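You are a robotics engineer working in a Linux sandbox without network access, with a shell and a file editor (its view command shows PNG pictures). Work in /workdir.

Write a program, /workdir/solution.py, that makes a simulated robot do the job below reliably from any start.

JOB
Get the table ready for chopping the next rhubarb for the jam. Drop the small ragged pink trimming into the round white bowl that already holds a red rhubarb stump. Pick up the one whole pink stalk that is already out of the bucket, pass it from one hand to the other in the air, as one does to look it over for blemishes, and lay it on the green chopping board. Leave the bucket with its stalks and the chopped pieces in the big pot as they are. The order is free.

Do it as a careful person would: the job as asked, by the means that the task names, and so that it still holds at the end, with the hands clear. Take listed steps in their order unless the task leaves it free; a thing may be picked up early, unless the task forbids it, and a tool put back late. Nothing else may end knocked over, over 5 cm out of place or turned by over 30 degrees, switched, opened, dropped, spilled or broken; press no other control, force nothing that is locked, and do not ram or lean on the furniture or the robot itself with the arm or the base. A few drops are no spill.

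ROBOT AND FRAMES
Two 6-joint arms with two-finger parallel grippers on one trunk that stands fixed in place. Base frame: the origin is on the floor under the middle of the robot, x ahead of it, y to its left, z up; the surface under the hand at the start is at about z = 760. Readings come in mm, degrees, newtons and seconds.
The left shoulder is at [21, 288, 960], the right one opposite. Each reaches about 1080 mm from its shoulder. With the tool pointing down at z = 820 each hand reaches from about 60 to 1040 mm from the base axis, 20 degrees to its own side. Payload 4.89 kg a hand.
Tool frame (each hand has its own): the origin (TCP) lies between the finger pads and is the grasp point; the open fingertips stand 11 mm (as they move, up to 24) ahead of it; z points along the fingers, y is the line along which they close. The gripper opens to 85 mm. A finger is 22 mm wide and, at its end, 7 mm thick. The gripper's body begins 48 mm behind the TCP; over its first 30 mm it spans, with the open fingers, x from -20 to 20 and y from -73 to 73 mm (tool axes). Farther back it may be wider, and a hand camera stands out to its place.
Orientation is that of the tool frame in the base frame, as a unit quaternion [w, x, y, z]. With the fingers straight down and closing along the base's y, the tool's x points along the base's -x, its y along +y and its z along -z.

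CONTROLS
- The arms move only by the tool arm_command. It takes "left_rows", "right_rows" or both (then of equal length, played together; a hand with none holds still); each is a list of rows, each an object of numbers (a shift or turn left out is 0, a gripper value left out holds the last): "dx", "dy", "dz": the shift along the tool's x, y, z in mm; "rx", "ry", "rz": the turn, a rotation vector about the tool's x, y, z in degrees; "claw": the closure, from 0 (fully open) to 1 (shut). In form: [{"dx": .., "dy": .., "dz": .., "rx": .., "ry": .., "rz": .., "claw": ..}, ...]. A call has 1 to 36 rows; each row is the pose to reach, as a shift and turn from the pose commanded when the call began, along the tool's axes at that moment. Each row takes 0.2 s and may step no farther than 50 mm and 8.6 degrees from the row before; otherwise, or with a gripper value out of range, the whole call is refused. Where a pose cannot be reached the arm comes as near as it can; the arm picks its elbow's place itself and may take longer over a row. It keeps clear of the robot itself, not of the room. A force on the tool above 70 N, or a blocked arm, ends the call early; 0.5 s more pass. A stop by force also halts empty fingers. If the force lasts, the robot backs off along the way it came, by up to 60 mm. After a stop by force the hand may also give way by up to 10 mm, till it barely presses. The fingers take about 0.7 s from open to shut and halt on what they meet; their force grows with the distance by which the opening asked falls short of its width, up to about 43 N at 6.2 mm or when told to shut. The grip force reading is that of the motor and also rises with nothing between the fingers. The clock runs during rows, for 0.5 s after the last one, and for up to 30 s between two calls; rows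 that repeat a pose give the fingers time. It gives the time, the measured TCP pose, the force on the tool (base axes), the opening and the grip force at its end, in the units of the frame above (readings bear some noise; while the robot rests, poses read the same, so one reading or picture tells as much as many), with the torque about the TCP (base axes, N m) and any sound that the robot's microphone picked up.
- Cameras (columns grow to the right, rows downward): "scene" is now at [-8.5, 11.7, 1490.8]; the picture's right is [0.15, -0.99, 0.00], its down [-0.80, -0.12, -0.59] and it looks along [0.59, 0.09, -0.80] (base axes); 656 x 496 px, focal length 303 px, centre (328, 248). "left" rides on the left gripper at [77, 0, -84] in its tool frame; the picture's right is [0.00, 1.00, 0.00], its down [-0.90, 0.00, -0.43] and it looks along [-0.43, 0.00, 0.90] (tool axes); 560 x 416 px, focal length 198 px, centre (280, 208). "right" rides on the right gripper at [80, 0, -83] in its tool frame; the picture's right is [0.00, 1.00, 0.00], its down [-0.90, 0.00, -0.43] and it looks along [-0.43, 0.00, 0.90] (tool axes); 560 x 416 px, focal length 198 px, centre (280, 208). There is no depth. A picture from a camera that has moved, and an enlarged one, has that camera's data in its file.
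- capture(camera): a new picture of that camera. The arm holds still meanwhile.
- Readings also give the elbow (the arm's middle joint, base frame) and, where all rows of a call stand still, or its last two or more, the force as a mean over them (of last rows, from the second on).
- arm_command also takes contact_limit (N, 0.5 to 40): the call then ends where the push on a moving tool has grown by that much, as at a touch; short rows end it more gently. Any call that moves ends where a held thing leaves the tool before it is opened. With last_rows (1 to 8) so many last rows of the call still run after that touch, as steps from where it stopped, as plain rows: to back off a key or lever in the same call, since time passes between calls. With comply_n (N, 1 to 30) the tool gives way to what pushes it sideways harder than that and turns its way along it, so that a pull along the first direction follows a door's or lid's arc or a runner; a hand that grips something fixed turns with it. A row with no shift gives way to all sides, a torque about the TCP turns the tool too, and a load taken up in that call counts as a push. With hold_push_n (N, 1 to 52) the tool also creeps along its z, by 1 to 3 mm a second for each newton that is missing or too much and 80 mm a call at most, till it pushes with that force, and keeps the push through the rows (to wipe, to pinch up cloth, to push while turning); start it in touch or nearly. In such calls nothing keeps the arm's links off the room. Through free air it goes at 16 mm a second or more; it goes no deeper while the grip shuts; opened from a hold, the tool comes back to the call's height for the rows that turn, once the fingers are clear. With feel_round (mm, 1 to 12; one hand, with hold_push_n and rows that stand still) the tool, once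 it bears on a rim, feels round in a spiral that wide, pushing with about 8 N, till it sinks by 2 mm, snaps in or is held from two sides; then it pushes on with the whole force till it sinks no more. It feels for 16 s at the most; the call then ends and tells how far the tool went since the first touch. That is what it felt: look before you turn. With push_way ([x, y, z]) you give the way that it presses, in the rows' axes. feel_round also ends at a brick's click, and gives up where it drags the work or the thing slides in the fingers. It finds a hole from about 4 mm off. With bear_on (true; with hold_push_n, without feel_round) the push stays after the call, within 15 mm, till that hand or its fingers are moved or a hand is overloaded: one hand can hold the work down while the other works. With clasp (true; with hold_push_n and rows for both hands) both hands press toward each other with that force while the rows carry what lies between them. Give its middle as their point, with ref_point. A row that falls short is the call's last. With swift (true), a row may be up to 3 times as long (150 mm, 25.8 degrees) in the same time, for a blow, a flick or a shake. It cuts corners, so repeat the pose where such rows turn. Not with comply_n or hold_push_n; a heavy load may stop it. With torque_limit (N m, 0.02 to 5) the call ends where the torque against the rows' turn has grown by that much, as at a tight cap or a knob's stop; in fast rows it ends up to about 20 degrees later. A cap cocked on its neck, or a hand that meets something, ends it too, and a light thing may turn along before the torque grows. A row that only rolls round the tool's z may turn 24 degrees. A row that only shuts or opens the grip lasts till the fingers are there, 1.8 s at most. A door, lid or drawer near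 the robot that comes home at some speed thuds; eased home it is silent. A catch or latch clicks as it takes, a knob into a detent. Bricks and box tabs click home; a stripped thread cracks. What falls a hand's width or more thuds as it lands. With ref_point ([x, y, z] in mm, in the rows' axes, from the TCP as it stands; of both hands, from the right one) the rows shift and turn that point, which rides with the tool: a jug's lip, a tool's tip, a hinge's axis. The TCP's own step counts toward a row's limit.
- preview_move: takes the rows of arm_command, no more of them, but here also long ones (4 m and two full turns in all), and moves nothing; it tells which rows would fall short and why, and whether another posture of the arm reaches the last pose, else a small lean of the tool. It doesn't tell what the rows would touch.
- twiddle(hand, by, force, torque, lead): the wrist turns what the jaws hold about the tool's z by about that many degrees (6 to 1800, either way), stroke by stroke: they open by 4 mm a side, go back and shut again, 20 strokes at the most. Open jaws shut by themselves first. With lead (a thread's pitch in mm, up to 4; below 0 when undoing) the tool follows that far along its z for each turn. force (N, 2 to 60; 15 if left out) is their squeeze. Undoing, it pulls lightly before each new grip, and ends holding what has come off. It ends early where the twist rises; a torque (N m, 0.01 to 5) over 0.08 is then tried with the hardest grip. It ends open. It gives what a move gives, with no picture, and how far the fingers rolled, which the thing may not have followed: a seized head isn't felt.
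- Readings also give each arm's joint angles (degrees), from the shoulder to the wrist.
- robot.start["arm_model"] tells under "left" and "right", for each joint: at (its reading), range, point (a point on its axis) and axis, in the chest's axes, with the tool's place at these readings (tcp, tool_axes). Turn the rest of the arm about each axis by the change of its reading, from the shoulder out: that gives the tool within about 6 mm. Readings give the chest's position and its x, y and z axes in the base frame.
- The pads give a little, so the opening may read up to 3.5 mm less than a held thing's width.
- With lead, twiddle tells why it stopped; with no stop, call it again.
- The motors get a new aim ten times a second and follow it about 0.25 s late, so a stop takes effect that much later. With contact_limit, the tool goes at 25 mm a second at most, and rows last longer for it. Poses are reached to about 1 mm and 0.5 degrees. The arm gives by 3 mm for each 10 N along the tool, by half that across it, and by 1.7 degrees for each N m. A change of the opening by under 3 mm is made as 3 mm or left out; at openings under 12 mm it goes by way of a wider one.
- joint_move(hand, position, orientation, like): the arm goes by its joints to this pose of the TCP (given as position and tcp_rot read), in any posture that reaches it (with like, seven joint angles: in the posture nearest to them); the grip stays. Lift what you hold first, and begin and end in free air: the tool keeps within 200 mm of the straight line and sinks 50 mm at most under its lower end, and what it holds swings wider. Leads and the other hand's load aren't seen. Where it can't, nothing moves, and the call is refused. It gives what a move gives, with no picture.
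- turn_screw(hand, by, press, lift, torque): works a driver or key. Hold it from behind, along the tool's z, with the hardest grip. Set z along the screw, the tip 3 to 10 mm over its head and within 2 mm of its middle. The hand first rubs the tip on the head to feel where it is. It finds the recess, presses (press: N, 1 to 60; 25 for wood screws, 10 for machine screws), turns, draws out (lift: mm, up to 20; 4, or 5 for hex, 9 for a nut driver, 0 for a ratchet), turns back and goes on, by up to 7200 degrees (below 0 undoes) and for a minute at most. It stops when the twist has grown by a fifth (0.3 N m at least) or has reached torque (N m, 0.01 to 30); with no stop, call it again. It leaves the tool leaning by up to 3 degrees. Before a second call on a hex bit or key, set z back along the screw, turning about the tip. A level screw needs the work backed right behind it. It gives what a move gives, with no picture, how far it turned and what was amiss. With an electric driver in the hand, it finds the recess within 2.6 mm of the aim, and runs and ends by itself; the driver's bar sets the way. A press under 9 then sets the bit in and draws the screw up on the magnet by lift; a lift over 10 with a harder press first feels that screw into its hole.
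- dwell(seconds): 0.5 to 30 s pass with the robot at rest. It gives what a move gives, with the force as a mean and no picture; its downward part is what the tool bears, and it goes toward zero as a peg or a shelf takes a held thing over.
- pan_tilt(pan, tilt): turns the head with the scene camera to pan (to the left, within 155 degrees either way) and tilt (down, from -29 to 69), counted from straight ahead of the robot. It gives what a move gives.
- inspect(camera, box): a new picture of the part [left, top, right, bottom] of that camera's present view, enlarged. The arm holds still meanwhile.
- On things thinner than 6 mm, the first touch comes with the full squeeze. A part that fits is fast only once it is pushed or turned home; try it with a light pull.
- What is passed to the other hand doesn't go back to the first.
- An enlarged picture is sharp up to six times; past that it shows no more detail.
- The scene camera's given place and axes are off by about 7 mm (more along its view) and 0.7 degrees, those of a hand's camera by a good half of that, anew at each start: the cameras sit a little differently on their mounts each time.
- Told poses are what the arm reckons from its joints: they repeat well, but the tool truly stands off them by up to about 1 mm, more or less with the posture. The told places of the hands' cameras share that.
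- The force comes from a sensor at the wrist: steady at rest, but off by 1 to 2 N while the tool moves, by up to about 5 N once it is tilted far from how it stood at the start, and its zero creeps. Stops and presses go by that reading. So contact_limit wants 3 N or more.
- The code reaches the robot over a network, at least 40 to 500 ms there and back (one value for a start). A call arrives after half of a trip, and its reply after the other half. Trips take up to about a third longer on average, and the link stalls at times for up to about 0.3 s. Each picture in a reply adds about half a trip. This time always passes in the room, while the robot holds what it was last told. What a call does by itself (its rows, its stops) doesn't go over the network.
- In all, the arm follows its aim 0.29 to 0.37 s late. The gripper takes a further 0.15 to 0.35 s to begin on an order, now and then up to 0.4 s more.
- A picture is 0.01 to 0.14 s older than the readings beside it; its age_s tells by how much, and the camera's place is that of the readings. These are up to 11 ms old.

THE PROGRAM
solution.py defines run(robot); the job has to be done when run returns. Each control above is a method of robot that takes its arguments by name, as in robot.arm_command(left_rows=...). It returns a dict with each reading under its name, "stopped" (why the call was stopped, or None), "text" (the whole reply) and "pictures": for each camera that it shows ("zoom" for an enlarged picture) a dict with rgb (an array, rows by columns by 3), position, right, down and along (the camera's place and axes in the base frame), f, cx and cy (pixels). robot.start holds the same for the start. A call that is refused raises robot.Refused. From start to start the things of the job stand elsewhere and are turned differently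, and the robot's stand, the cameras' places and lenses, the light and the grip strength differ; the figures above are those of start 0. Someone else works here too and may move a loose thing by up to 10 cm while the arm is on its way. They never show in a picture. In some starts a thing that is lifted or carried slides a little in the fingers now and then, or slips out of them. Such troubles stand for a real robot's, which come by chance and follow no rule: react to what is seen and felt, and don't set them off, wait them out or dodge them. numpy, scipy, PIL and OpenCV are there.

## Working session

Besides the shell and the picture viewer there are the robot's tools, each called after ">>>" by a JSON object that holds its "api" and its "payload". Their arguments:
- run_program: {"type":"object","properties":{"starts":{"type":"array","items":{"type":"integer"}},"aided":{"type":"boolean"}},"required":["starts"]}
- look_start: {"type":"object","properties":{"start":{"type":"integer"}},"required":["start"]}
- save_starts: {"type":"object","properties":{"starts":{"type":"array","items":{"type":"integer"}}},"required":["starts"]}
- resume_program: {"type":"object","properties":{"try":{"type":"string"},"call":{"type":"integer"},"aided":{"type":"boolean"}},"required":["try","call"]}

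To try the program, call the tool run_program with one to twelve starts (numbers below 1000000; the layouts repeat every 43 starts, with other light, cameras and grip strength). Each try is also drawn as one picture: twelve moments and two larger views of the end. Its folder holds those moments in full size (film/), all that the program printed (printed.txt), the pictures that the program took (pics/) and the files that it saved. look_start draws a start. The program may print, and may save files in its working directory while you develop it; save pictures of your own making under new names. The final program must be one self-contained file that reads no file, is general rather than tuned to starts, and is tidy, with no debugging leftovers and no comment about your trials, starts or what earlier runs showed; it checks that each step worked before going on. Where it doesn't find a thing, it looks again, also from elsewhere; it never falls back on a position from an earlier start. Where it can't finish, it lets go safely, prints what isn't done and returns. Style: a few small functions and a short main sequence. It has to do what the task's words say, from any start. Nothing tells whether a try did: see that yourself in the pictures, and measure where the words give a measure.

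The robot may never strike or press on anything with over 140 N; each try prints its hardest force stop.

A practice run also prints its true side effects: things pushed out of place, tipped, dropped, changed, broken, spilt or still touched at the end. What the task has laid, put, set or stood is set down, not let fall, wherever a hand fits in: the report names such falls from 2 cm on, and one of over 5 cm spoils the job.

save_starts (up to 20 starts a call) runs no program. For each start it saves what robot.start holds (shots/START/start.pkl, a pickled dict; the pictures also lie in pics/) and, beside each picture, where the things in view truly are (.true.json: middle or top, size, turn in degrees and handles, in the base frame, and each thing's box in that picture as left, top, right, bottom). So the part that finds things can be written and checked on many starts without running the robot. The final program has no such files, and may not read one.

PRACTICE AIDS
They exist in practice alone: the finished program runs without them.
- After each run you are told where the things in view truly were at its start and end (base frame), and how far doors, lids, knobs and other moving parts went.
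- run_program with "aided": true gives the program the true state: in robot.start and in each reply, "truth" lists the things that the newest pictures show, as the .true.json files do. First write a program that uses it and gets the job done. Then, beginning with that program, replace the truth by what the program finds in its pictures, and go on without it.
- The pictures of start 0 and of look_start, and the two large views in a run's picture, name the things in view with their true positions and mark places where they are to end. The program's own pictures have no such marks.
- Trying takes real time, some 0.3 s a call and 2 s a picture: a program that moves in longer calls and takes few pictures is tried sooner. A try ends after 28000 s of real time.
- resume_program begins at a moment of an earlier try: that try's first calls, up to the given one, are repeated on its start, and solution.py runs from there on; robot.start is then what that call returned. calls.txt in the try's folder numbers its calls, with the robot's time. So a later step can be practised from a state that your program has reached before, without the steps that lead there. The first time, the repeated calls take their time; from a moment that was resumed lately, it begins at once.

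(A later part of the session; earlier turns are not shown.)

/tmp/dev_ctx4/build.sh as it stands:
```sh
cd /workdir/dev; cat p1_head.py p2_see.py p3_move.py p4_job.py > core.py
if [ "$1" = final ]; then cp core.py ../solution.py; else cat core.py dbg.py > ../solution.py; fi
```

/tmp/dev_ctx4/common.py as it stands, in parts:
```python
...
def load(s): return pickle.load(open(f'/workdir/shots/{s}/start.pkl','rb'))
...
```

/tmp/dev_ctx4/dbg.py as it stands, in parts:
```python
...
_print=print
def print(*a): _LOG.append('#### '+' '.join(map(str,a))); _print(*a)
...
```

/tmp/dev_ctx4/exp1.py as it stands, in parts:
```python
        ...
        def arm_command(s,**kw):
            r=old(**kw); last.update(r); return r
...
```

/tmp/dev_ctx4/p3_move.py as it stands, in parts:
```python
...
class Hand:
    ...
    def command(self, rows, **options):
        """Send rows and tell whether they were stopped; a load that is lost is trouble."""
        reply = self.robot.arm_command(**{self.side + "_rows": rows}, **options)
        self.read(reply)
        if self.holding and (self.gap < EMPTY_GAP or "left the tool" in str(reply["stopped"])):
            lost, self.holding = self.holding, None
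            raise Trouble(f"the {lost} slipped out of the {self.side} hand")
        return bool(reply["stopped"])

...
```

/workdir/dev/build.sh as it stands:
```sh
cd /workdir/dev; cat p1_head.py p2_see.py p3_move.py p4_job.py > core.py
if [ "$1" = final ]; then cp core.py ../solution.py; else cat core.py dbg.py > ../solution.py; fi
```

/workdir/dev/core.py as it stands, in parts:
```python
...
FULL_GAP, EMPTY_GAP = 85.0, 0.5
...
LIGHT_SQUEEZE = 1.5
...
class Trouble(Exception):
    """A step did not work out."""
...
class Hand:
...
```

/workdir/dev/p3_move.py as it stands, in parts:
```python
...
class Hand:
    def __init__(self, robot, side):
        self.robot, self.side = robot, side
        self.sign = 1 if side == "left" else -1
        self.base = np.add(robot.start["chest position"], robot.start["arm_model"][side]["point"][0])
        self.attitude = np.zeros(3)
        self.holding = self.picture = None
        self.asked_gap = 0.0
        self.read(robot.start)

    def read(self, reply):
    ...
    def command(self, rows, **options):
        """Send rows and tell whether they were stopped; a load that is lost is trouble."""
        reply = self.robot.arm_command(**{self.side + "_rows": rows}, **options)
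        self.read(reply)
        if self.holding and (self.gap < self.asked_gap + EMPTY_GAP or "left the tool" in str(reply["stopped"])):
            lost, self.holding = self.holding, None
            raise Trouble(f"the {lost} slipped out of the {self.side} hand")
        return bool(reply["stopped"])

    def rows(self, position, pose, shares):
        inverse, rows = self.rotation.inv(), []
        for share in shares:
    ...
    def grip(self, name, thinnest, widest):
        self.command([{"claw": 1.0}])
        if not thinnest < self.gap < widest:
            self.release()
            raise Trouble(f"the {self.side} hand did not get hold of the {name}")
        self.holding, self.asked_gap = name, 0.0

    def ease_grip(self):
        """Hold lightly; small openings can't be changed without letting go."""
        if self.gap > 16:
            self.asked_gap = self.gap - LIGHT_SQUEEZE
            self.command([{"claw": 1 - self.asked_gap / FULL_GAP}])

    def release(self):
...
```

```bash
cd /workdir; python3 - <<'E'
def sub(f,a,b):
    s=open(f).read(); assert s.count(a)==1,(f,a,s.count(a)); open(f,'w').write(s.replace(a,b))
m='dev/p3_move.py'
sub(m,"""        self.asked_gap = 0.0
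""","""        self.slack_gap = 0.0        # under this opening a light grip no longer bears on its load
""")
sub(m,"""if self.holding and (self.gap < self.asked_gap + EMPTY_GAP or""","""if self.holding and (self.gap < EMPTY_GAP or""")
sub(m,"""            raise Trouble(f"the {lost} slipped out of the {self.side} hand")
""","""            raise Trouble(f"the {lost} slipped out of the {self.side} hand")
        if self.holding and self.gap < self.slack_gap:
            self.slack_gap = 0.0
            self.command([{"claw": 1.0}])
""")
sub(m,"self.holding, self.asked_gap = name, 0.0","self.holding, self.slack_gap = name, 0.0")
sub(m,"""            self.asked_gap = self.gap - LIGHT_SQUEEZE
            self.command([{"claw": 1 - self.asked_gap / FULL_GAP}])
""","""            self.slack_gap = self.gap - LIGHT_SQUEEZE + EMPTY_GAP
            self.command([{"claw": 1 - (self.gap - LIGHT_SQUEEZE) / FULL_GAP}])
""")
E
cat dev/inj.sh dev/inject.py dev/inject2.py
```

```text
cd /workdir/dev; bash build.sh; python - "$1" "${2:-inject.py}" <<'P'
import sys
open('../solution.py','a').write(open(''+sys.argv[2]+'').read() % sys.argv[1])
P


# ======== practice only: lets a held thing go once, to exercise the recovery
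import zlib as _z
_CASES=%s
_cmd=Hand.command
_S={'n':{}, 'done':False}
def _command(self, rows, **o):
    if 'case' not in _S:
        k=_z.crc32(np.asarray(self.robot.start['pictures']['scene']['rgb']).tobytes())
        _S['case']=_CASES[k%%len(_CASES)]; _print('case',_S['case']); note('case',_S['case'])
    side,name,when=_S['case']
    if not _S['done'] and self.holding==name and self.side==side and 'dx' in rows[0]:
        _S['n'][side,name]=_S['n'].get((side,name),0)+1
        if _S['n'][side,name]==when:
            _S['done']=True; h=len(rows)//2; rows=[dict(r) for r in rows]
            rows[max(h-3,0)]['claw']=0.45; 
            while len(rows)<max(h-3,0)+12: rows.append({k:v for k,v in rows[-1].items() if k!='claw'})
            rows[max(h-3,0)+6]['claw']=1.0
            rows=rows[:36]
    return _cmd(self, rows, **o)
Hand.command=_command


# ======== practice only: the head's first sighting of one thing is put off, as if the thing had been moved since
import zlib as _z
_CASES=%s
_gl=Kitchen.glance
_S={'done':False}
def _glance(self, finder, box=None):
    r=_gl(self, finder, box)
    if 'case' not in _S:
        k=_z.crc32(np.asarray(self.robot.start['pictures']['scene']['rgb']).tobytes()); g=np.random.default_rng(k)
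        _S['case']=_CASES[g.integers(len(_CASES))]; _S['shift']=g.uniform(60,100)*heading(g.uniform(0,360)); _S['turn']=g.uniform(-25,25)
        _print('case',_S['case'],_S['shift'].round(),round(_S['turn']))
    if not _S['done'] and finder is globals()['find_'+_S['case']] and r is not None:
        _S['done']=True
        r=Thing(r.centre+_S['shift'],heading(bearing(r.axis)+_S['turn'])) if isinstance(r,Thing) else r+_S['shift']
    return r
Kitchen.glance=_glance
```

```bash
cd /workdir; cat > dev/inject3.py <<'E'


# ======== practice only: 'blind' = the hand's camera doesn't make out the trimming till it was pushed; n = dropped in the nth move
import zlib as _z
_CASES=%s
_S={'dragged':False,'n':0}
_seek=Hand.seek; _drag=Hand.drag; _cmd=Hand.command
def _case(self):
    if 'case' not in _S:
        k=_z.crc32(np.asarray(self.robot.start['pictures']['scene']['rgb']).tobytes())
        _S['case']=_CASES[k%%len(_CASES)]; _print('case',_S['case'])
    return _S['case']
def _s(self,finder,near,span):
    if _case(self)=='blind' and self.side=='left' and not _S['dragged']: return _seek(self,lambda *a:None,near,span)
    return _seek(self,finder,near,span)
def _d(self,shift): _S['dragged']=True; _drag(self,shift)
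def _command(self, rows, **o):
    if self.holding=='trimming' and 'dx' in rows[0]:
        _S['n']+=1
        if _S['n']==_case(self):
            rows=[dict(r) for r in rows]; h=max(len(rows)//2-3,0); rows[h]['claw']=0.45
            while len(rows)<h+12: rows.append({k:v for k,v in rows[-1].items() if k!='claw'})
            rows[h+6]['claw']=1-(self.slack_gap-EMPTY_GAP)/FULL_GAP; rows=rows[:36]
    return _cmd(self, rows, **o)
Hand.seek=_s; Hand.drag=_d; Hand.command=_command
E
bash dev/inj.sh "['blind','blind',1,2,3]" inject3.py
```

```text
(no output)
```

>>> {"api": "run_program", "payload": {"starts": [2,6,8,10,12,14,25,27], "aided": true}}

```text
start 2: the program ran to its end; ended at 206 s after 92 calls; force stops 0; side effects: none; picture: runs/030_start2/film.png
truly, at the start (base frame, mm): rhubarb trimming middle [665.0, -115.0, 765.0], turned -88.0 degrees; scrap bowl middle [810.0, -180.0, 794.0], turned 90.0 degrees; rhubarb stalk middle [475.0, 141.0, 769.0], turned -138.0 degrees; chopping board middle [474.0, -179.0, 764.0], turned 91.0 degrees; rhubarb stalk middle [502.0, -437.0, 962.0], turned 91.0 degrees; rhubarb stalk middle [581.0, -473.0, 1023.0], turned 97.0 degrees; rhubarb stalk middle [487.0, -520.0, 1001.0], turned 152.0 degrees; rhubarb stalk middle [477.0, -511.0, 967.0], turned 109.0 degrees; rhubarb stalk middle [596.0, -452.0, 959.0], turned 40.0 degrees; rhubarb stalk middle [561.0, -439.0, 902.0], turned 95.0 degrees; rhubarb stalk middle [538.0, -526.0, 996.0], turned 163.0 degrees; rhubarb stalk middle [527.0, -486.0, 901.0], turned 58.0 degrees; stock pot middle [763.0, 124.0, 840.0], turned 94.0 degrees; rhubarb stalk middle [500.0, -552.0, 969.0], turned -155.0 degrees; rhubarb stalk middle [479.0,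 -566.0, 991.0], turned 134.0 degrees; rhubarb stalk middle [521.0, -546.0, 961.0], turned 115.0 degrees
truly, at the end (base frame, mm): rhubarb trimming middle [811.0, -174.0, 792.0], turned -104.0 degrees; scrap bowl middle [810.0, -180.0, 794.0], turned 90.0 degrees; rhubarb stalk middle [457.0, -184.0, 777.0], turned -121.0 degrees; chopping board middle [474.0, -179.0, 764.0], turned 91.0 degrees
truly, parts that move: shutter button slides from 0 (shut) to 2 (open) mm: -0 at the start, -0 to -0 on the way, -0 at the end; bucket handle turns from 0 (shut) to 251 (open) degrees: -0 at the start, -0 to -0 on the way, -0 at the end
case blind
done: the trimming into the bowl
done: the stalk onto the board

start 6: the program ran to its end; ended at 182 s after 91 calls; force stops 0; side effects: none; picture: runs/030_start6/film.png
truly, at the start (base frame, mm): rhubarb trimming middle [561.0, -263.0, 765.0], turned 90.0 degrees; scrap bowl middle [710.0, -230.0, 794.0], turned 90.0 degrees; rhubarb stalk middle [325.0, 184.0, 769.0], turned 136.0 degrees; chopping board middle [374.0, -229.0, 764.0], turned 91.0 degrees; rhubarb stalk middle [402.0, -487.0, 962.0], turned 91.0 degrees; rhubarb stalk middle [461.0, -489.0, 902.0], turned 95.0 degrees; rhubarb stalk middle [496.0, -502.0, 959.0], turned 40.0 degrees; rhubarb stalk middle [377.0, -561.0, 967.0], turned 109.0 degrees; rhubarb stalk middle [387.0, -570.0, 1001.0], turned 152.0 degrees; stock pot middle [663.0, 74.0, 840.0], turned 94.0 degrees; rhubarb stalk middle [427.0, -536.0, 901.0], turned 58.0 degrees; rhubarb stalk middle [438.0, -576.0, 996.0], turned 163.0 degrees; rhubarb piece middle [628.0, 71.0, 775.0], turned 90.0 degrees; rhubarb stalk middle [471.0, -573.0, 934.0], turned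 119.0 degrees; rhubarb stalk middle [527.0, -548.0, 959.0], turned -9.0 degrees; rhubarb stalk middle [373.0, -615.0, 975.0], turned 180.0 degrees
truly, at the end (base frame, mm): rhubarb trimming middle [714.0, -234.0, 796.0], turned 79.0 degrees; scrap bowl middle [710.0, -230.0, 794.0], turned 90.0 degrees; rhubarb stalk middle [372.0, -230.0, 777.0], turned 59.0 degrees; chopping board middle [374.0, -229.0, 764.0], turned 91.0 degrees; sugar tub middle [560.0, 400.0, 833.0], turned 50.0 degrees
truly, parts that move: shutter button slides from 0 (shut) to 2 (open) mm: -0 at the start, -0 to -0 on the way, -0 at the end; bucket handle turns from 0 (shut) to 251 (open) degrees: -0 at the start, -0 to -0 on the way, -0 at the end
case 2
starting over: the trimming slipped out of the left hand
done: the trimming into the bowl
done: the stalk onto the board

start 8: the program ran to its end; ended at 226 s after 106 calls; force stops 0; side effects: none; picture: runs/030_start8/film.png
truly, at the start (base frame, mm): rhubarb trimming middle [661.0, -263.0, 765.0], turned 90.0 degrees; scrap bowl middle [810.0, -230.0, 794.0], turned 90.0 degrees; rhubarb stalk middle [425.0, 235.0, 769.0], turned 114.0 degrees; chopping board middle [474.0, -229.0, 764.0], turned 91.0 degrees; rhubarb stalk middle [502.0, -487.0, 962.0], turned 91.0 degrees; rhubarb stalk middle [581.0, -523.0, 1023.0], turned 97.0 degrees; rhubarb stalk middle [477.0, -561.0, 967.0], turned 109.0 degrees; rhubarb stalk middle [487.0, -570.0, 1001.0], turned 152.0 degrees; rhubarb stalk middle [596.0, -502.0, 959.0], turned 40.0 degrees; rhubarb stalk middle [561.0, -489.0, 902.0], turned 95.0 degrees; rhubarb stalk middle [527.0, -536.0, 901.0], turned 58.0 degrees; rhubarb stalk middle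 [538.0, -576.0, 996.0], turned 163.0 degrees; stock pot middle [763.0, 74.0, 840.0], turned 94.0 degrees; rhubarb stalk middle [500.0, -602.0, 969.0], turned -155.0 degrees; rhubarb stalk middle [521.0, -596.0, 961.0], turned 115.0 degrees; rhubarb stalk middle [473.0, -615.0, 975.0], turned 180.0 degrees
truly, at the end (base frame, mm): rhubarb trimming middle [797.0, -229.0, 787.0], turned -6.0 degrees; scrap bowl middle [810.0, -230.0, 794.0], turned 90.0 degrees; rhubarb stalk middle [459.0, -234.0, 777.0], turned 59.0 degrees; chopping board middle [474.0, -229.0, 764.0], turned 91.0 degrees
truly, parts that move: shutter button slides from 0 (shut) to 2 (open) mm: -0 at the start, -0 to -0 on the way, -0 at the end; bucket handle turns from 0 (shut) to 251 (open) degrees: -0 at the start, -0 to -0 on the way, -0 at the end
case 3
starting over: the trimming slipped out of the left hand
done: the trimming into the bowl
done: the stalk onto the board

start 10: the program ran to its end; ended at 210 s after 97 calls; force stops 0; side effects: none; picture: runs/030_start10/film.png
truly, at the start (base frame, mm): rhubarb trimming middle [561.0, -212.0, 765.0], turned 90.0 degrees; scrap bowl middle [710.0, -180.0, 794.0], turned 90.0 degrees; rhubarb stalk middle [319.0, 182.0, 769.0], turned 44.0 degrees; chopping board middle [374.0, -178.0, 764.0], turned 91.0 degrees; rhubarb stalk middle [481.0, -473.0, 1023.0], turned 97.0 degrees; rhubarb stalk middle [496.0, -452.0, 959.0], turned 40.0 degrees; rhubarb stalk middle [527.0, -498.0, 959.0], turned -9.0 degrees; rhubarb stalk middle [540.0, -520.0, 988.0], turned 88.0 degrees; rhubarb stalk middle [539.0, -479.0, 907.0], turned 7.0 degrees; rhubarb stalk middle [402.0, -437.0, 962.0], turned 91.0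 degrees; rhubarb stalk middle [565.0, -534.0, 933.0], turned -31.0 degrees; rhubarb stalk middle [461.0, -438.0, 902.0], turned 95.0 degrees; rhubarb stalk middle [439.0, -526.0, 996.0], turned 163.0 degrees; rhubarb stalk middle [519.0, -506.0, 897.0], turned 1.0 degrees; rhubarb stalk middle [497.0, -515.0, 913.0], turned -7.0 degrees; rhubarb stalk middle [472.0, -522.0, 934.0], turned 119.0 degrees
truly, at the end (base frame, mm): rhubarb trimming middle [714.0, -190.0, 797.0], turned 84.0 degrees; scrap bowl middle [710.0, -180.0, 794.0], turned 90.0 degrees; rhubarb stalk middle [364.0, -183.0, 777.0], turned 59.0 degrees; chopping board middle [374.0, -179.0, 764.0], turned 91.0 degrees; sugar tub middle [560.0, 450.0, 833.0], turned 50.0 degrees; rhubarb stalk middle [402.0, -437.0, 962.0], turned 91.0 degrees; rhubarb stalk middle [481.0, -473.0, 1023.0], turned 97.0 degrees; rhubarb stalk middle [387.0, -520.0, 1001.0], turned 152.0 degrees
truly, parts that move: shutter button slides from 0 (shut) to 2 (open) mm: -0 at the start, -0 to -0 on the way, -0 at the end; bucket handle turns from 0 (shut) to 251 (open) degrees: -0 at the start, -0 to -0 on the way, -0 at the end
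case 1
starting over: the trimming is not in the bowl
done: the trimming into the bowl
done: the stalk onto the board

start 12: the program ran to its end; ended at 188 s after 90 calls; force stops 0; side effects: none; picture: runs/030_start12/film.png
truly, at the start (base frame, mm): rhubarb trimming middle [619.0, -126.0, 765.0], turned 97.0 degrees; scrap bowl middle [760.0, -130.0, 794.0], turned 90.0 degrees; rhubarb stalk middle [376.0, 238.0, 769.0], turned 65.0 degrees; chopping board middle [424.0, -129.0, 764.0], turned 91.0 degrees; rhubarb stalk middle [452.0, -387.0, 962.0], turned 91.0 degrees; rhubarb stalk middle [427.0, -461.0, 967.0], turned 109.0 degrees; rhubarb stalk middle [437.0, -470.0, 1001.0], turned 152.0 degrees; rhubarb stalk middle [531.0, -423.0, 1023.0], turned 97.0 degrees; rhubarb stalk middle [511.0, -389.0, 902.0], turned 95.0 degrees; rhubarb stalk middle [546.0, -402.0, 959.0], turned 40.0 degrees; rhubarb stalk middle [477.0, -436.0, 901.0], turned 58.0 degrees; rhubarb stalk middle [488.0, -476.0, 996.0], turned 163.0 degrees; stock pot middle [713.0, 174.0, 840.0], turned 94.0 degrees; rhubarb stalk middle [450.0, -502.0, 969.0], turned -155.0 degrees; rhubarb stalk middle [471.0, -496.0, 961.0], turned 115.0 degrees; rhubarb stalk middle [423.0, -515.0, 975.0], turned 180.0 degrees
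truly, at the end (base frame, mm): rhubarb trimming middle [767.0, -139.0, 796.0], turned 102.0 degrees; scrap bowl middle [760.0, -130.0, 794.0], turned 90.0 degrees; rhubarb stalk middle [408.0, -132.0, 777.0], turned 59.0 degrees; chopping board middle [424.0, -129.0, 764.0], turned 91.0 degrees; rhubarb stalk middle [452.0, -387.0, 962.0], turned 91.0 degrees; rhubarb stalk middle [437.0, -470.0, 1001.0], turned 152.0 degrees; sugar tub middle [610.0, 500.0, 833.0], turned 50.0 degrees; rhubarb stalk middle [531.0, -423.0, 1023.0], turned 97.0 degrees; rhubarb stalk middle [427.0, -461.0, 967.0], turned 109.0 degrees
truly, parts that move: shutter button slides from 0 (shut) to 2 (open) mm: -0 at the start, -0 to -0 on the way, -0 at the end; bucket handle turns from 0 (shut) to 251 (open) degrees: -0 at the start, -0 to -0 on the way, -0 at the end
case 2
starting over: the trimming slipped out of the left hand
done: the trimming into the bowl
done: the stalk onto the board

start 14: the program ran to its end; ended at 302 s after 176 calls; force stops 0; side effects: none; picture: runs/030_start14/film.png
truly, at the start (base frame, mm): rhubarb trimming middle [550.0, -134.0, 765.0], turned -174.0 degrees; scrap bowl middle [710.0, -180.0, 794.0], turned 90.0 degrees; rhubarb stalk middle [335.0, 254.0, 769.0], turned 26.0 degrees; chopping board middle [374.0, -179.0, 764.0], turned 91.0 degrees; rhubarb stalk middle [481.0, -473.0, 1023.0], turned 97.0 degrees; rhubarb stalk middle [496.0, -452.0, 959.0], turned 40.0 degrees; rhubarb stalk middle [527.0, -498.0, 959.0], turned -9.0 degrees; rhubarb stalk middle [540.0, -520.0, 988.0], turned 88.0 degrees; rhubarb stalk middle [402.0, -437.0, 962.0], turned 91.0 degrees; rhubarb stalk middle [539.0,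 -479.0, 907.0], turned 7.0 degrees; rhubarb stalk middle [461.0, -439.0, 902.0], turned 95.0 degrees; rhubarb stalk middle [565.0, -534.0, 933.0], turned -31.0 degrees; rhubarb stalk middle [518.0, -507.0, 897.0], turned 1.0 degrees; rhubarb stalk middle [497.0, -515.0, 913.0], turned -7.0 degrees; rhubarb stalk middle [438.0, -526.0, 996.0], turned 163.0 degrees; rhubarb stalk middle [471.0, -523.0, 934.0], turned 119.0 degrees
truly, at the end (base frame, mm): rhubarb trimming middle [526.0, -161.0, 763.0], turned 48.0 degrees; scrap bowl middle [710.0, -180.0, 794.0], turned 90.0 degrees; rhubarb stalk middle [355.0, -182.0, 777.0], turned 59.0 degrees; chopping board middle [374.0, -179.0, 764.0], turned 91.0 degrees; sugar tub middle [560.0, 450.0, 833.0], turned 50.0 degrees; rhubarb stalk middle [402.0, -437.0, 962.0], turned 91.0 degrees; rhubarb stalk middle [481.0, -473.0, 1023.0], turned 97.0 degrees; rhubarb stalk middle [387.0, -520.0, 1001.0], turned 152.0 degrees
truly, parts that move: shutter button slides from 0 (shut) to 2 (open) mm: -0 at the start, -0 to -0 on the way, -0 at the end; bucket handle turns from 0 (shut) to 251 (open) degrees: -0 at the start, -0 to -0 on the way, -0 at the end
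case 3
starting over: the trimming slipped out of the left hand
starting over: the trimming is not in the bowl
starting over: the trimming slipped out of the left hand
while letting go: the left hand could not finish a move
starting over: the trimming slipped out of the left hand
while letting go: the left hand could not finish a move
starting over: the trimming slipped out of the left hand
starting over: the trimming slipped out of the left hand
not done: the trimming into the bowl
done: the stalk onto the board

start 25: the program ran to its end; ended at 170 s after 90 calls; force stops 0; side effects: none; picture: runs/030_start25/film.png
truly, at the start (base frame, mm): rhubarb trimming middle [561.0, -263.0, 765.0], turned 90.0 degrees; scrap bowl middle [710.0, -230.0, 794.0], turned 90.0 degrees; rhubarb stalk middle [390.0, 225.0, 769.0], turned 99.0 degrees; chopping board middle [345.0, -121.0, 764.0], turned -2.0 degrees; stock pot middle [663.0, 74.0, 840.0], turned 94.0 degrees; rhubarb stalk middle [481.0, -523.0, 1023.0], turned 97.0 degrees; rhubarb stalk middle [402.0, -487.0, 962.0], turned 91.0 degrees; rhubarb piece middle [593.0, 68.0, 775.0], turned 90.0 degrees; rhubarb stalk middle [496.0, -502.0, 959.0], turned 40.0 degrees; rhubarb piece middle [628.0, 71.0, 775.0], turned 90.0 degrees; rhubarb piece middle [626.0, 106.0, 772.0], turned 90.0 degrees; rhubarb piece middle [631.0, 36.0, 773.0], turned 90.0 degrees; rhubarb piece middle [623.0, 141.0, 772.0], turned 90.0 degrees; rhubarb piece middle [661.0, 108.0, 772.0], turned 90.0 degrees; rhubarb piece middle [633.0, 1.0, 773.0], turned 90.0 degrees; rhubarb piece middle [663.0, 73.0, 771.0], turned 90.0 degrees
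truly, at the end (base frame, mm): rhubarb trimming middle [713.0, -241.0, 797.0], turned 80.0 degrees; scrap bowl middle [710.0, -230.0, 794.0], turned 90.0 degrees; rhubarb stalk middle [353.0, -108.0, 777.0], turned 33.0 degrees; chopping board middle [346.0, -121.0, 764.0], turned -2.0 degrees; sugar tub middle [560.0, 400.0, 833.0], turned 50.0 degrees
truly, parts that move: shutter button slides from 0 (shut) to 2 (open) mm: -0 at the start, -0 to -0 on the way, -0 at the end; bucket handle turns from 0 (shut) to 251 (open) degrees: -0 at the start, -0 to -0 on the way, -0 at the end
case 2
starting over: the trimming slipped out of the left hand
done: the trimming into the bowl
done: the stalk onto the board

start 27: the program ran to its end; ended at 186 s after 94 calls; force stops 0; side effects: none; picture: runs/030_start27/film.png
truly, at the start (base frame, mm): rhubarb trimming middle [635.0, -152.0, 765.0], turned -178.0 degrees; scrap bowl middle [760.0, -180.0, 794.0], turned 90.0 degrees; rhubarb stalk middle [375.0, 226.0, 769.0], turned 61.0 degrees; chopping board middle [424.0, -179.0, 764.0], turned 91.0 degrees; rhubarb stalk middle [452.0, -437.0, 962.0], turned 91.0 degrees; rhubarb stalk middle [531.0, -473.0, 1023.0], turned 97.0 degrees; rhubarb stalk middle [546.0, -452.0, 959.0], turned 40.0 degrees; rhubarb stalk middle [437.0, -520.0, 1001.0], turned 152.0 degrees; rhubarb stalk middle [511.0, -439.0, 902.0], turned 95.0 degrees; rhubarb stalk middle [427.0, -511.0, 967.0], turned 109.0 degrees; stock pot middle [713.0, 124.0, 840.0], turned 94.0 degrees; rhubarb stalk middle [488.0, -526.0, 996.0], turned 163.0 degrees; rhubarb stalk middle [477.0, -486.0, 901.0], turned 58.0 degrees; rhubarb stalk middle [577.0, -498.0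, 959.0], turned -9.0 degrees; rhubarb stalk middle [471.0, -546.0, 961.0], turned 115.0 degrees; rhubarb stalk middle [450.0, -552.0, 969.0], turned -155.0 degrees
truly, at the end (base frame, mm): rhubarb trimming middle [770.0, -177.0, 794.0], turned -172.0 degrees; scrap bowl middle [760.0, -180.0, 794.0], turned 90.0 degrees; rhubarb stalk middle [405.0, -183.0, 777.0], turned 60.0 degrees; chopping board middle [424.0, -179.0, 764.0], turned 91.0 degrees; sugar tub middle [610.0, 450.0, 833.0], turned 50.0 degrees; rhubarb stalk middle [452.0, -437.0, 962.0], turned 91.0 degrees
truly, parts that move: shutter button slides from 0 (shut) to 2 (open) mm: -0 at the start, -0 to -0 on the way, -0 at the end; bucket handle turns from 0 (shut) to 251 (open) degrees: -0 at the start, -0 to -0 on the way, -0 at the end
case 2
starting over: the trimming slipped out of the left hand
done: the trimming into the bowl
done: the stalk onto the board
```

```bash
cd /workdir; sed -n '/^25 /,/^140 /p' runs/030_start14/log.txt | grep -v -E "find_(bucket|pot|bowl)|capture scene$" | sed 's/ q\[[^]]*\]//' | cut -c1-210
```

```text
25 t44.4 left [702 -193 921] gap 28.4 F[0 -0 -0] heard: thud
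26 t45.9 left [702 -193 921] gap 0.0 F[0 -0 -0] 
#### starting over: the trimming slipped out of the left hand
27 t47.6 left [666 -158 990] gap 0.0 F[0 0 -1] 
28 t53.8 left [400 480 1199] gap 84.8 F[0 -0 -1] 
29 capture scene <trimming [540 -165 763] y17 t175>
      find_trimming -> [543 -177 768] ax 102 pitch 0.0
      plan_trimming -> [543 -175 780] [-78 -1 5] 58.0
33 t59.9 left [447 -58 987] gap 58.0 F[0 1 0] 
34 t62.2 left [541 -165 884] gap 58.0 F[0 0 -0] 
35 capture left
      find_trimming -> [546 -177 768] ax 105 pitch 0.0
      plan_trimming -> [545 -175 780] [-75 -1 5] 58.0
36 t64.0 left [544 -172 826] gap 58.0 F[-0 1 0] 
37 capture left
      find_trimming -> [546 -176 768] ax 105 pitch 0.0
38 t66.5 left [545 -172 794] gap 58.0 F[0 1 0] feel 
39 t68.3 left [546 -174 780] gap 58.0 F[-0 0 1] feel stopped in row 6 (left hand): the force on the tool changed by as much as was asked; the commanded pose now lies on the row's line, as far along as the tool 
40 t69.7 left [546 -174 783] gap 58.0 F[-0 0 -0] 
41 t71.9 left [545 -175 788] gap 22.9 F[-1 -1 9] 
42 t74.4 left [545 -176 791] gap 22.0 F[0 0 -0] 
43 t76.7 left [544 -166 873] gap 22.0 F[0 0 -1] 
44 t78.5 left [544 -166 920] gap 22.0 F[0 -0 -1] 
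      plan_drop -> [705 -193 832] [-75 -4 3] 48.0
45 t81.7 left [705 -193 919] gap 22.0 F[-0 0 -1] 
46 capture left <trimming [537 -164 763] y23 t175>
47 t83.1 left [706 -189 905] gap 22.0 F[0 0 -0] 
48 t87.7 left [706 -191 832] gap 22.0 F[0 0 0] feel 
49 t89.0 left [706 -191 832] gap 48.1 F[0 0 0] 
50 t90.7 left [706 -191 920] gap 48.1 F[-0 -0 -1] 
51 capture left
52 t92.6 left [670 -156 990] gap 48.1 F[0 -0 -1] 
53 t98.7 left [400 480 1199] gap 84.8 F[0 -0 -0] 
#### starting over: the trimming is not in the bowl
54 t100.0 left [400 480 1200] gap 84.8 F[-0 -0 -0] 
      find_trimming -> [544 -174 768] ax 108 pitch 0.0
      plan_trimming -> [543 -173 780] [-72 -2 5] 58.0
59 t106.2 left [449 -57 991] gap 58.0 F[-0 0 -0] 
60 t108.5 left [541 -164 884] gap 58.0 F[0 0 -1] 
61 capture left
      find_trimming -> [543 -174 768] ax 111 pitch 0.0
      plan_trimming -> [543 -172 780] [-69 -2 5] 58.0
62 t110.3 left [541 -169 826] gap 58.0 F[1 -0 1] 
63 capture left
      find_trimming -> [543 -173 768] ax 111 pitch 0.0
64 t112.7 left [542 -170 794] gap 58.0 F[0 0 0] feel 
65 t114.5 left [543 -172 780] gap 58.0 F[-1 0 1] feel stopped in row 5 (left hand): the force on the tool changed by as much as was asked; the commanded pose now lies on the row's line, as far along as the tool
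66 t115.8 left [542 -171 783] gap 58.0 F[0 -0 -0] 
67 t118.0 left [542 -172 788] gap 22.9 F[-2 -1 10] 
68 t120.7 left [542 -173 791] gap 21.6 F[0 1 -1] 
69 t122.0 left [542 -173 792] gap 0.0 F[-0 -0 2] 
#### starting over: the trimming slipped out of the left hand
70 t123.1 left [540 -167 842] gap 0.0 F[0 0 -1] stopped in row 3 (left hand): the held thing left the tool; the commanded pose is now the measured one
#### while letting go: the left hand could not finish a move
71 capture scene <trimming [534 -162 763] y30 t175>
73 inspect scene
74 inspect scene
75 inspect scene
76 t129.2 left [450 420 1041] gap 85.1 F[0 -1 -1] 
77 capture left
78 t131.9 left [480 220 1040] gap 85.1 F[-0 1 -1] 
79 capture left
80 t135.3 left [400 480 1200] gap 85.1 F[0 0 -1] 
      find_trimming -> [542 -171 768] ax 114 pitch 0.0
      plan_trimming -> [542 -170 780] [-66 -2 5] 58.0
83 t141.2 left [447 -53 989] gap 58.3 F[0 1 -1] 
84 t143.5 left [538 -161 884] gap 58.3 F[1 -0 -0] 
85 capture left
      find_trimming -> [542 -171 768] ax 117 pitch 0.0
      plan_trimming -> [541 -170 780] [-63 -2 4] 58.0
86 t145.3 left [539 -167 825] gap 58.3 F[-0 0 0] 
87 capture left
      find_trimming -> [542 -171 768] ax 117 pitch 0.0
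88 t147.8 left [540 -168 795] gap 58.3 F[0 0 0] feel 
89 t149.7 left [541 -170 780] gap 58.3 F[-0 -0 1] feel stopped in row 6 (left hand): the force on the tool changed by as much as was asked; the commanded pose now lies on the row's line, as far along as the too
90 t151.1 left [541 -170 783] gap 58.3 F[0 0 -0] 
91 t153.3 left [541 -171 788] gap 23.2 F[-1 -1 9] 
92 t156.3 left [541 -172 792] gap 21.6 F[-0 0 -1] 
93 t157.6 left [541 -171 792] gap 0.0 F[0 -1 1] 
#### starting over: the trimming slipped out of the left hand
94 t158.7 left [539 -166 835] gap 0.0 F[-0 0 -1] stopped in row 3 (left hand): the held thing left the tool; the commanded pose is now the measured one
#### while letting go: the left hand could not finish a move
95 capture scene <trimming [533 -162 763] y34 t175>
97 inspect scene
98 inspect scene
99 inspect scene
100 t164.8 left [451 420 1041] gap 85.1 F[0 -1 -0] 
101 capture left
102 t167.5 left [479 220 1040] gap 85.1 F[-0 0 -0] 
103 capture left
104 t171.0 left [399 480 1201] gap 85.1 F[1 -1 -1] 
      find_trimming -> [541 -170 768] ax 117 pitch 0.0
      plan_trimming -> [540 -169 780] [-63 -2 4] 58.0
107 t176.8 left [446 -53 991] gap 58.0 F[-0 0 -0] 
108 t179.1 left [536 -161 885] gap 58.0 F[-0 1 -0] 
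109 capture left
      find_trimming -> [541 -171 768] ax 120 pitch 0.0
      plan_trimming -> [540 -169 780] [-60 -2 4] 58.0
110 t181.1 left [538 -167 825] gap 58.0 F[0 1 0] 
111 capture left
      find_trimming -> [541 -171 768] ax 120 pitch 0.0
112 t183.5 left [540 -168 794] gap 58.0 F[0 -0 -0] feel 
113 t185.4 left [540 -169 780] gap 58.0 F[1 0 0] feel stopped in row 6 (left hand): the force on the tool changed by as much as was asked; the commanded pose now lies on the row's line, as far along as the tool
114 t186.8 left [539 -169 783] gap 58.0 F[0 0 -0] 
115 t189.0 left [540 -169 785] gap 26.8 F[0 -1 3] 
116 t191.0 left [541 -169 788] gap 26.8 F[1 0 6] 
117 t193.1 left [535 -162 873] gap 24.8 F[0 1 -1] 
118 t194.4 left [535 -162 872] gap 0.0 F[0 0 -1] 
#### starting over: the trimming slipped out of the left hand
119 t196.6 left [504 -123 990] gap 0.0 F[0 0 -1] 
120 t202.1 left [401 480 1200] gap 85.1 F[0 -0 -1] 
121 capture scene <trimming [531 -159 763] y40 t175>
      find_trimming -> [540 -167 768] ax 123 pitch 0.0
      plan_trimming -> [539 -165 780] [-57 -3 4] 58.0
125 t208.3 left [443 -48 989] gap 58.0 F[0 0 -0] 
126 t210.6 left [535 -159 885] gap 58.0 F[0 0 0] 
127 capture left
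      find_trimming -> [540 -166 768] ax 126 pitch 0.0
      plan_trimming -> [539 -165 780] [-54 -3 4] 58.0
128 t212.6 left [537 -161 826] gap 58.0 F[0 0 -0] 
129 capture left
      find_trimming -> [540 -167 768] ax 126 pitch 0.0
130 t215.1 left [538 -164 794] gap 58.0 F[0 1 -0] feel 
131 t216.8 left [539 -165 780] gap 58.0 F[-0 -0 2] feel stopped in row 5 (left hand): the force on the tool changed by as much as was asked; the commanded pose now lies on the row's line, as far along as the to
132 t218.2 left [539 -165 783] gap 58.0 F[0 0 -0] 
133 t219.7 left [539 -167 789] gap 22.9 F[-1 -2 9] 
134 t222.2 left [540 -167 792] gap 21.2 F[-0 0 -0] 
135 t223.7 left [540 -167 792] gap 0.0 F[0 -0 1] 
#### starting over: the trimming slipped out of the left hand
136 t225.4 left [534 -159 870] gap 0.0 F[-0 0 -1] 
137 t227.6 left [504 -120 990] gap 0.0 F[1 1 -1] 
138 t233.1 left [400 479 1201] gap 85.1 F[1 -1 -1] 
#### not done: the trimming into the bowl
139 capture scene <trimming [526 -161 763] y48 t175>
```

```bash
cd /workdir; sed -n '/^17 /,/^40 /p' runs/030_start10/log.txt | grep -v -E "find_(bucket|pot|bowl)|capture scene$" | sed 's/ q\[[^]]*\]//' | cut -c1-210
```

```text
17 capture left
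      find_trimming -> [547 -206 768] ax 0 pitch 0.0
18 t37.5 left [550 -205 794] gap 58.5 F[-0 -1 -0] feel 
19 t39.5 left [549 -206 780] gap 58.5 F[-1 -1 1] feel stopped in row 5 (left hand): the force on the tool changed by as much as was asked; the commanded pose now lies on the row's line, as far along as the tool
20 t41.2 left [548 -206 783] gap 58.5 F[-1 -1 -0] 
21 t43.6 left [549 -205 785] gap 26.9 F[-1 1 2] 
22 t45.6 left [548 -206 784] gap 27.7 F[-1 -0 2] 
23 t50.0 left [556 -205 873] gap 26.0 F[-1 -1 -1] 
24 t52.0 left [556 -205 920] gap 26.0 F[0 -1 -0] 
      plan_drop -> [702 -180 830] [-177 -4 3] 48.0
25 t55.3 left [702 -180 920] gap 26.0 F[-2 0 0] 
26 capture left <trimming [562 -215 765] y86 t3>
27 t57.5 left [695 -182 905] gap 26.0 F[-1 -1 1] 
28 t62.3 left [695 -181 830] gap 26.0 F[-0 -0 1] feel 
29 t63.8 left [695 -181 830] gap 47.9 F[0 -0 1] 
30 t65.8 left [695 -181 920] gap 47.9 F[-1 -0 -0] 
31 capture left
32 t68.3 left [659 -147 990] gap 47.9 F[-1 -1 -0] 
33 t75.3 left [399 479 1201] gap 84.8 F[0 -1 -0] 
#### starting over: the trimming is not in the bowl
34 t76.9 left [400 480 1201] gap 84.8 F[-1 -1 0] 
      find_trimming -> [549 -207 768] ax -3 pitch 0.0
      plan_trimming -> [551 -207 780] [-171 5 1] 58.0
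39 t86.2 left [460 -88 992] gap 58.0 F[-1 0 -1] 
40 t89.0 left [559 -206 884] gap 58.0 F[-0 -1 0] 
```

```bash
cd /workdir; grep -l slipped runs/*/printed.txt | tr '\n' ' '; echo; ls runs | wc -l; for f in $(grep -l -E "<trimming \[[0-9 -]+ 7[67][0-9]\] y-?[0-9]+ t1[5-8][0-9]" runs/*/log.txt); do echo == $f; awk '/<trimming .* 7[67][0-9]\] y-?[0-9]+ t1[5-8][0-9]/{f=1} f' $f | grep -E "####|<trimming|left \[[0-9 -]+ (7[89][0-9]|8[67][0-9])\]" | sed 's/ q\[[^]]*\]//' | cut -c1-90 | head -14; done 2>/dev/null | head -120
```

```text
runs/007_start0/printed.txt runs/013_start44/printed.txt runs/019_start1/printed.txt runs/019_start10/printed.txt runs/019_start11/printed.txt runs/019_start12/printed.txt runs/019_start2/printed.txt runs/019_start3/printed.txt runs/019_start4/printed.txt runs/019_start6/printed.txt runs/019_start8/printed.txt runs/019_start9/printed.txt runs/021_start1033/printed.txt runs/030_start12/printed.txt runs/030_start14/printed.txt runs/030_start25/printed.txt runs/030_start27/printed.txt runs/030_start6/printed.txt runs/030_start8/printed.txt 
129
== runs/028_start1033/log.txt
3 capture scene <trimming [447 -117 773] y-62 t169> <bowl [710 -180 794] y90 t0> <stalk [3
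18 t67.4 left [433 -134 793] gap 58.3 F[0 -0 -0] feel 
19 t68.7 left [433 -134 787] gap 58.3 F[0 -0 0] feel stopped in row 4 (left hand): the for
20 t70.0 left [433 -134 790] gap 58.3 F[0 0 -1] 
21 t71.6 left [433 -134 792] gap 24.8 F[1 1 3] 
22 t73.2 left [433 -134 792] gap 25.2 F[-0 0 5] 
26 capture left <trimming [698 -169 900] y-48 t170> <board [373 -177 764] y92 t0>
31 capture left <trimming [709 -168 789] y-45 t171>
#### done: the trimming into the bowl
65 t152.8 left [374 -128 794] gap 16.9 F[1 0 0] feel stopped in row 10 (left hand): the fo
66 t154.2 left [374 -128 794] gap 47.9 F[1 1 -0] 
67 t155.8 left [385 -109 877] gap 47.9 F[0 -0 -1] 
#### done: the stalk onto the board
== runs/030_start14/log.txt
29 capture scene <trimming [540 -165 763] y17 t175>
38 t66.5 left [545 -172 794] gap 58.0 F[0 1 0] feel 
39 t68.3 left [546 -174 780] gap 58.0 F[-0 0 1] feel stopped in row 6 (left hand): the for
40 t69.7 left [546 -174 783] gap 58.0 F[-0 0 -0] 
41 t71.9 left [545 -175 788] gap 22.9 F[-1 -1 9] 
42 t74.4 left [545 -176 791] gap 22.0 F[0 0 -0] 
43 t76.7 left [544 -166 873] gap 22.0 F[0 0 -1] 
46 capture left <trimming [537 -164 763] y23 t175>
#### starting over: the trimming is not in the bowl
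64 t112.7 left [542 -170 794] gap 58.0 F[0 0 0] feel 
65 t114.5 left [543 -172 780] gap 58.0 F[-1 0 1] feel stopped in row 5 (left hand): the fo
66 t115.8 left [542 -171 783] gap 58.0 F[0 -0 -0] 
67 t118.0 left [542 -172 788] gap 22.9 F[-2 -1 10] 
68 t120.7 left [542 -173 791] gap 21.6 F[0 1 -1] 
```

```bash
cd /workdir; python3 - <<'E'
import json
for r,rng in (('030_start14',list(range(20,27))+list(range(40,46))+list(range(66,70))+list(range(114,119))),('030_start10',range(20,27)),('029_start18',range(20,32)),('029_start20',range(20,29))):
    P=json.load(open(f'runs/{r}/path.json'))['path']
    print(r,[(n,round(d['left_position'][2]),d['left_finger_gap'],d['left_finger_force']) for n,h,rows,d,st in P if n in rng and h=='left'])
E
python3 - <<'E'
import json
for t in json.load(open('/workdir/shots/0/pics/000_scene.true.json'))['things']:
    if 'trim' in t['name']: print(t)
E
```

```text
030_start14 [(20, 783, 58.3, 0.1), (21, 784, 30.4, 27.0), (22, 784, 31.7, 5.8), (23, 872, 31.7, 5.2), (24, 920, 31.7, 5.6), (25, 921, 28.4, 0.0), (26, 921, 0.0, 21.4), (40, 783, 58.0, 0.0), (41, 788, 22.9, 27.1), (42, 791, 22.0, 0.0), (43, 873, 22.0, 0.0), (44, 920, 22.0, 0.1), (45, 919, 22.0, 0.0), (66, 783, 58.0, 0.2), (67, 788, 22.9, 26.5), (68, 791, 21.6, 0.0), (69, 792, 0.0, 16.8), (114, 783, 58.0, 0.1), (115, 785, 26.8, 27.2), (116, 788, 26.8, 0.7), (117, 873, 24.8, 0.1), (118, 872, 0.0, 21.5)]
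030_start10 [(20, 783, 58.5, 0.0), (21, 785, 26.9, 35.5), (22, 784, 27.7, 5.6), (23, 873, 26.0, 0.0), (24, 920, 26.0, 0.1), (25, 920, 26.0, 0.1)]
029_start18 [(20, 783, 58.4, 0.1), (21, 785, 26.5, 41.3), (22, 785, 27.6, 8.3), (23, 872, 27.6, 7.7), (24, 921, 27.6, 7.0), (25, 920, 27.6, 7.3), (27, 990, 27.1, 6.2), (28, 990, 27.1, 6.6), (30, 990, 26.0, 3.0), (31, 920, 26.0, 3.3)]
029_start20 [(20, 783, 58.4, 0.2), (21, 785, 26.9, 42.1), (22, 784, 27.6, 7.4), (23, 873, 27.6, 7.1), (24, 920, 27.6, 6.6), (25, 920, 27.6, 6.6), (27, 905, 27.6, 6.2), (28, 826, 27.6, 6.3)]
{'name': 'rhubarb trimming', 'centre': [566.0, -58.0, 765.0], 'size': [59.0, 87.0, 11.0], 'yaw': -83.0, 'tilt': 3, 'foot_top_z': [758.0, 772.0], 'box': [371, 233, 391, 255]}
```

```bash
cd /workdir; cat runs/007_start0/printed.txt runs/013_start44/printed.txt | head; grep -h -A8 '"rhubarb trimming"' shots/*/pics/000_scene.true.json | grep -o '"tilt": [0-9]*' | sort | uniq -c; python3 - <<'E'
import json,glob,collections
c=collections.Counter()
for f in glob.glob('/workdir/shots/*/pics/000_scene.true.json'):
    for t in json.load(open(f))['things']:
        if 'trim' in t['name']: c[t['tilt']]+=1
print(c)
E
cat > solution.py <<'E'
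import numpy as np
def run(robot):
    def tell(r):
        T=r.get('truth') or []; T=T['things'] if isinstance(T,dict) else T
        return [(t['centre'],t['yaw'],t['tilt'],t['foot_top_z']) for t in T if 'trimming' in t['name']]
    print(robot.start['left_position'],tell(robot.capture(camera='left')))
    for g in range(40,16,-3):
        r=robot.arm_command(left_rows=[{'claw':1-g/85}])
        print(g,r['left_position'],r['left_finger_gap'],r['left_finger_force'],r['left_ft_force'],tell(robot.capture(camera='left')))
    robot.inspect(camera='left',box=[180,200,380,350])
E
```

```text
trying again: the trimming slipped out of the left hand
done: the trimming into the bowl
done: the stalk onto the board
done: the trimming into the bowl
starting over: the stalk slipped out of the left hand
starting over: the stalk slipped out of the left hand
done: the stalk onto the board
    343 "tilt": 0
     20 "tilt": 101
     58 "tilt": 106
     46 "tilt": 109
      1 "tilt": 111
     38 "tilt": 113
     20 "tilt": 116
     71 "tilt": 3
      2 "tilt": 4
     70 "tilt": 50
     69 "tilt": 53
     38 "tilt": 58
     27 "tilt": 62
     18 "tilt": 65
     19 "tilt": 69
     49 "tilt": 76
     25 "tilt": 81
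     10 "tilt": 82
     28 "tilt": 88
     66 "tilt": 9
    115 "tilt": 94
Counter({3: 71})
```

>>> {"api": "resume_program", "payload": {"try": "030_start14", "call": 40, "aided": true}}

```text
start 14: the program ran to its end; ended at 85 s after 18 calls; force stops 0; side effects: trimming is still touched; picture: runs/031_start14/film.png
truly, at the start (base frame, mm): rhubarb trimming middle [550.0, -134.0, 765.0], turned -174.0 degrees; scrap bowl middle [710.0, -180.0, 794.0], turned 90.0 degrees; rhubarb stalk middle [335.0, 254.0, 769.0], turned 26.0 degrees; chopping board middle [374.0, -179.0, 764.0], turned 91.0 degrees; rhubarb stalk middle [481.0, -473.0, 1023.0], turned 97.0 degrees; rhubarb stalk middle [496.0, -452.0, 959.0], turned 40.0 degrees; rhubarb stalk middle [527.0, -498.0, 959.0], turned -9.0 degrees; rhubarb stalk middle [540.0, -520.0, 988.0], turned 88.0 degrees; rhubarb stalk middle [402.0, -437.0, 962.0], turned 91.0 degrees; rhubarb stalk middle [539.0, -479.0, 907.0], turned 7.0 degrees; rhubarb stalk middle [461.0, -439.0, 902.0], turned 95.0 degrees; rhubarb stalk middle [565.0, -534.0, 933.0], turned -31.0 degrees; rhubarb stalk middle [518.0, -507.0, 897.0], turned 1.0 degrees; rhubarb stalk middle [497.0, -515.0, 913.0], turned -7.0 degrees; rhubarb stalk middle [438.0, -526.0, 996.0], turned 163.0 degrees; rhubarb stalk middle [471.0, -523.0, 934.0], turned 119.0 degrees
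truly, at the end (base frame, mm): rhubarb trimming middle [535.0, -165.0, 766.0], turned 21.0 degrees; scrap bowl middle [710.0, -180.0, 794.0], turned 90.0 degrees; rhubarb stalk middle [335.0, 254.0, 769.0], turned 26.0 degrees; chopping board middle [374.0, -179.0, 764.0], turned 91.0 degrees; rhubarb stump middle [719.0, -178.0, 783.0], turned 90.0 degrees; wrist strap middle [519.0, -403.0, 762.0]; wooden spoon middle [680.0, -418.0, 768.0], turned 90.0 degrees; camera remote middle [630.0, -423.0, 766.0], turned 82.0 degrees; rhubarb stalk middle [461.0, -439.0, 902.0], turned 95.0 degrees; stock pot middle [663.0, 124.0, 840.0], turned 94.0 degrees; rhubarb stalk middle [539.0, -479.0, 907.0], turned 7.0 degrees; rhubarb stalk middle [496.0, -452.0, 959.0], turned 40.0 degrees; rhubarb stalk middle [427.0, -486.0, 901.0], turned 58.0 degrees; rhubarb stalk middle [402.0, -437.0, 962.0], turned 91.0 degrees; bucket handle middle [542.0, -529.0, 885.0], turned to -0.0 degrees (shut 0.0, open 251.0); rhubarb stalk middle [497.0, -515.0, 913.0], turned -7.0 degrees
truly, parts that move: shutter button slides from 0 (shut) to 2 (open) mm: -0 at the start, -0 to -0 on the way, -0 at the end; bucket handle turns from 0 (shut) to 251 (open) degrees: -0 at the start, -0 to -0 on the way, -0 at the end
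[545.6, -174.1, 783.1] [([540.0, -165.0, 763.0], 17.0, 175, [754.0, 773.0])]
40 [545.6, -174.2, 783.4] 40.0 0.2 [-0.3, 0.1, 0.3] [([536.0, -165.0, 763.0], 17.0, 175, [754.0, 773.0])]
37 [545.7, -173.8, 783.6] 37.3 0.5 [0.2, -0.4, 1.4] [([536.0, -165.0, 763.0], 17.0, 175, [754.0, 773.0])]
34 [545.6, -173.8, 783.9] 34.4 0.2 [0.1, -0.2, 0.5] [([536.0, -165.0, 763.0], 17.0, 175, [754.0, 773.0])]
31 [545.7, -173.7, 784.2] 31.1 0.0 [0.3, -0.3, 3.1] [([534.0, -165.0, 763.0], 19.0, 175, [754.0, 773.0])]
28 [545.6, -173.6, 784.4] 28.4 0.3 [0.5, -0.8, 0.7] [([534.0, -165.0, 763.0], 19.0, 175, [754.0, 773.0])]
25 [545.5, -173.8, 784.9] 27.5 7.3 [-0.2, -0.7, 0.5] [([534.0, -165.0, 764.0], 19.0, 174, [754.0, 774.0])]
22 [545.2, -174.4, 786.0] 25.9 10.2 [-1.3, -0.3, 3.9] [([535.0, -165.0, 764.0], 20.0, 173, [753.0, 776.0])]
19 [545.1, -174.3, 787.6] 23.9 15.4 [-0.5, -1.7, 5.8] [([535.0, -165.0, 766.0], 21.0, 170, [752.0, 780.0])]
```

```bash
cd /workdir; cat > solution.py <<'E'
import numpy as np
def run(robot):
    def tell(r):
        T=r.get('truth') or []; T=T['things'] if isinstance(T,dict) else T
        return [(t['centre'],t['yaw'],t['tilt']) for t in T if 'trimming' in t['name']]
    def p(tag,r): print(tag,r['left_position'],r['left_finger_gap'],r['left_finger_force'],r['left_ft_force'],r['stopped'],tell(robot.capture(camera='left')))
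    for ask in (26,25,24,23,22):
        for g in (ask+12,ask):
            r=robot.arm_command(left_rows=[{'claw':1-g/85}])
        p(ask,r)
        p(' up',robot.arm_command(left_rows=[{'dz':-d} for d in (5,15,30,45,50,50)]))
        p(' shake',robot.arm_command(left_rows=[{'dy':d} for d in (10,30,50,30,10,0,0)]))
        robot.arm_command(left_rows=[{'dz':d} for d in (10,25,40,46,49,49)])
        robot.arm_command(left_rows=[{'claw':1-50/85}])
E
```

```text
(no output)
```

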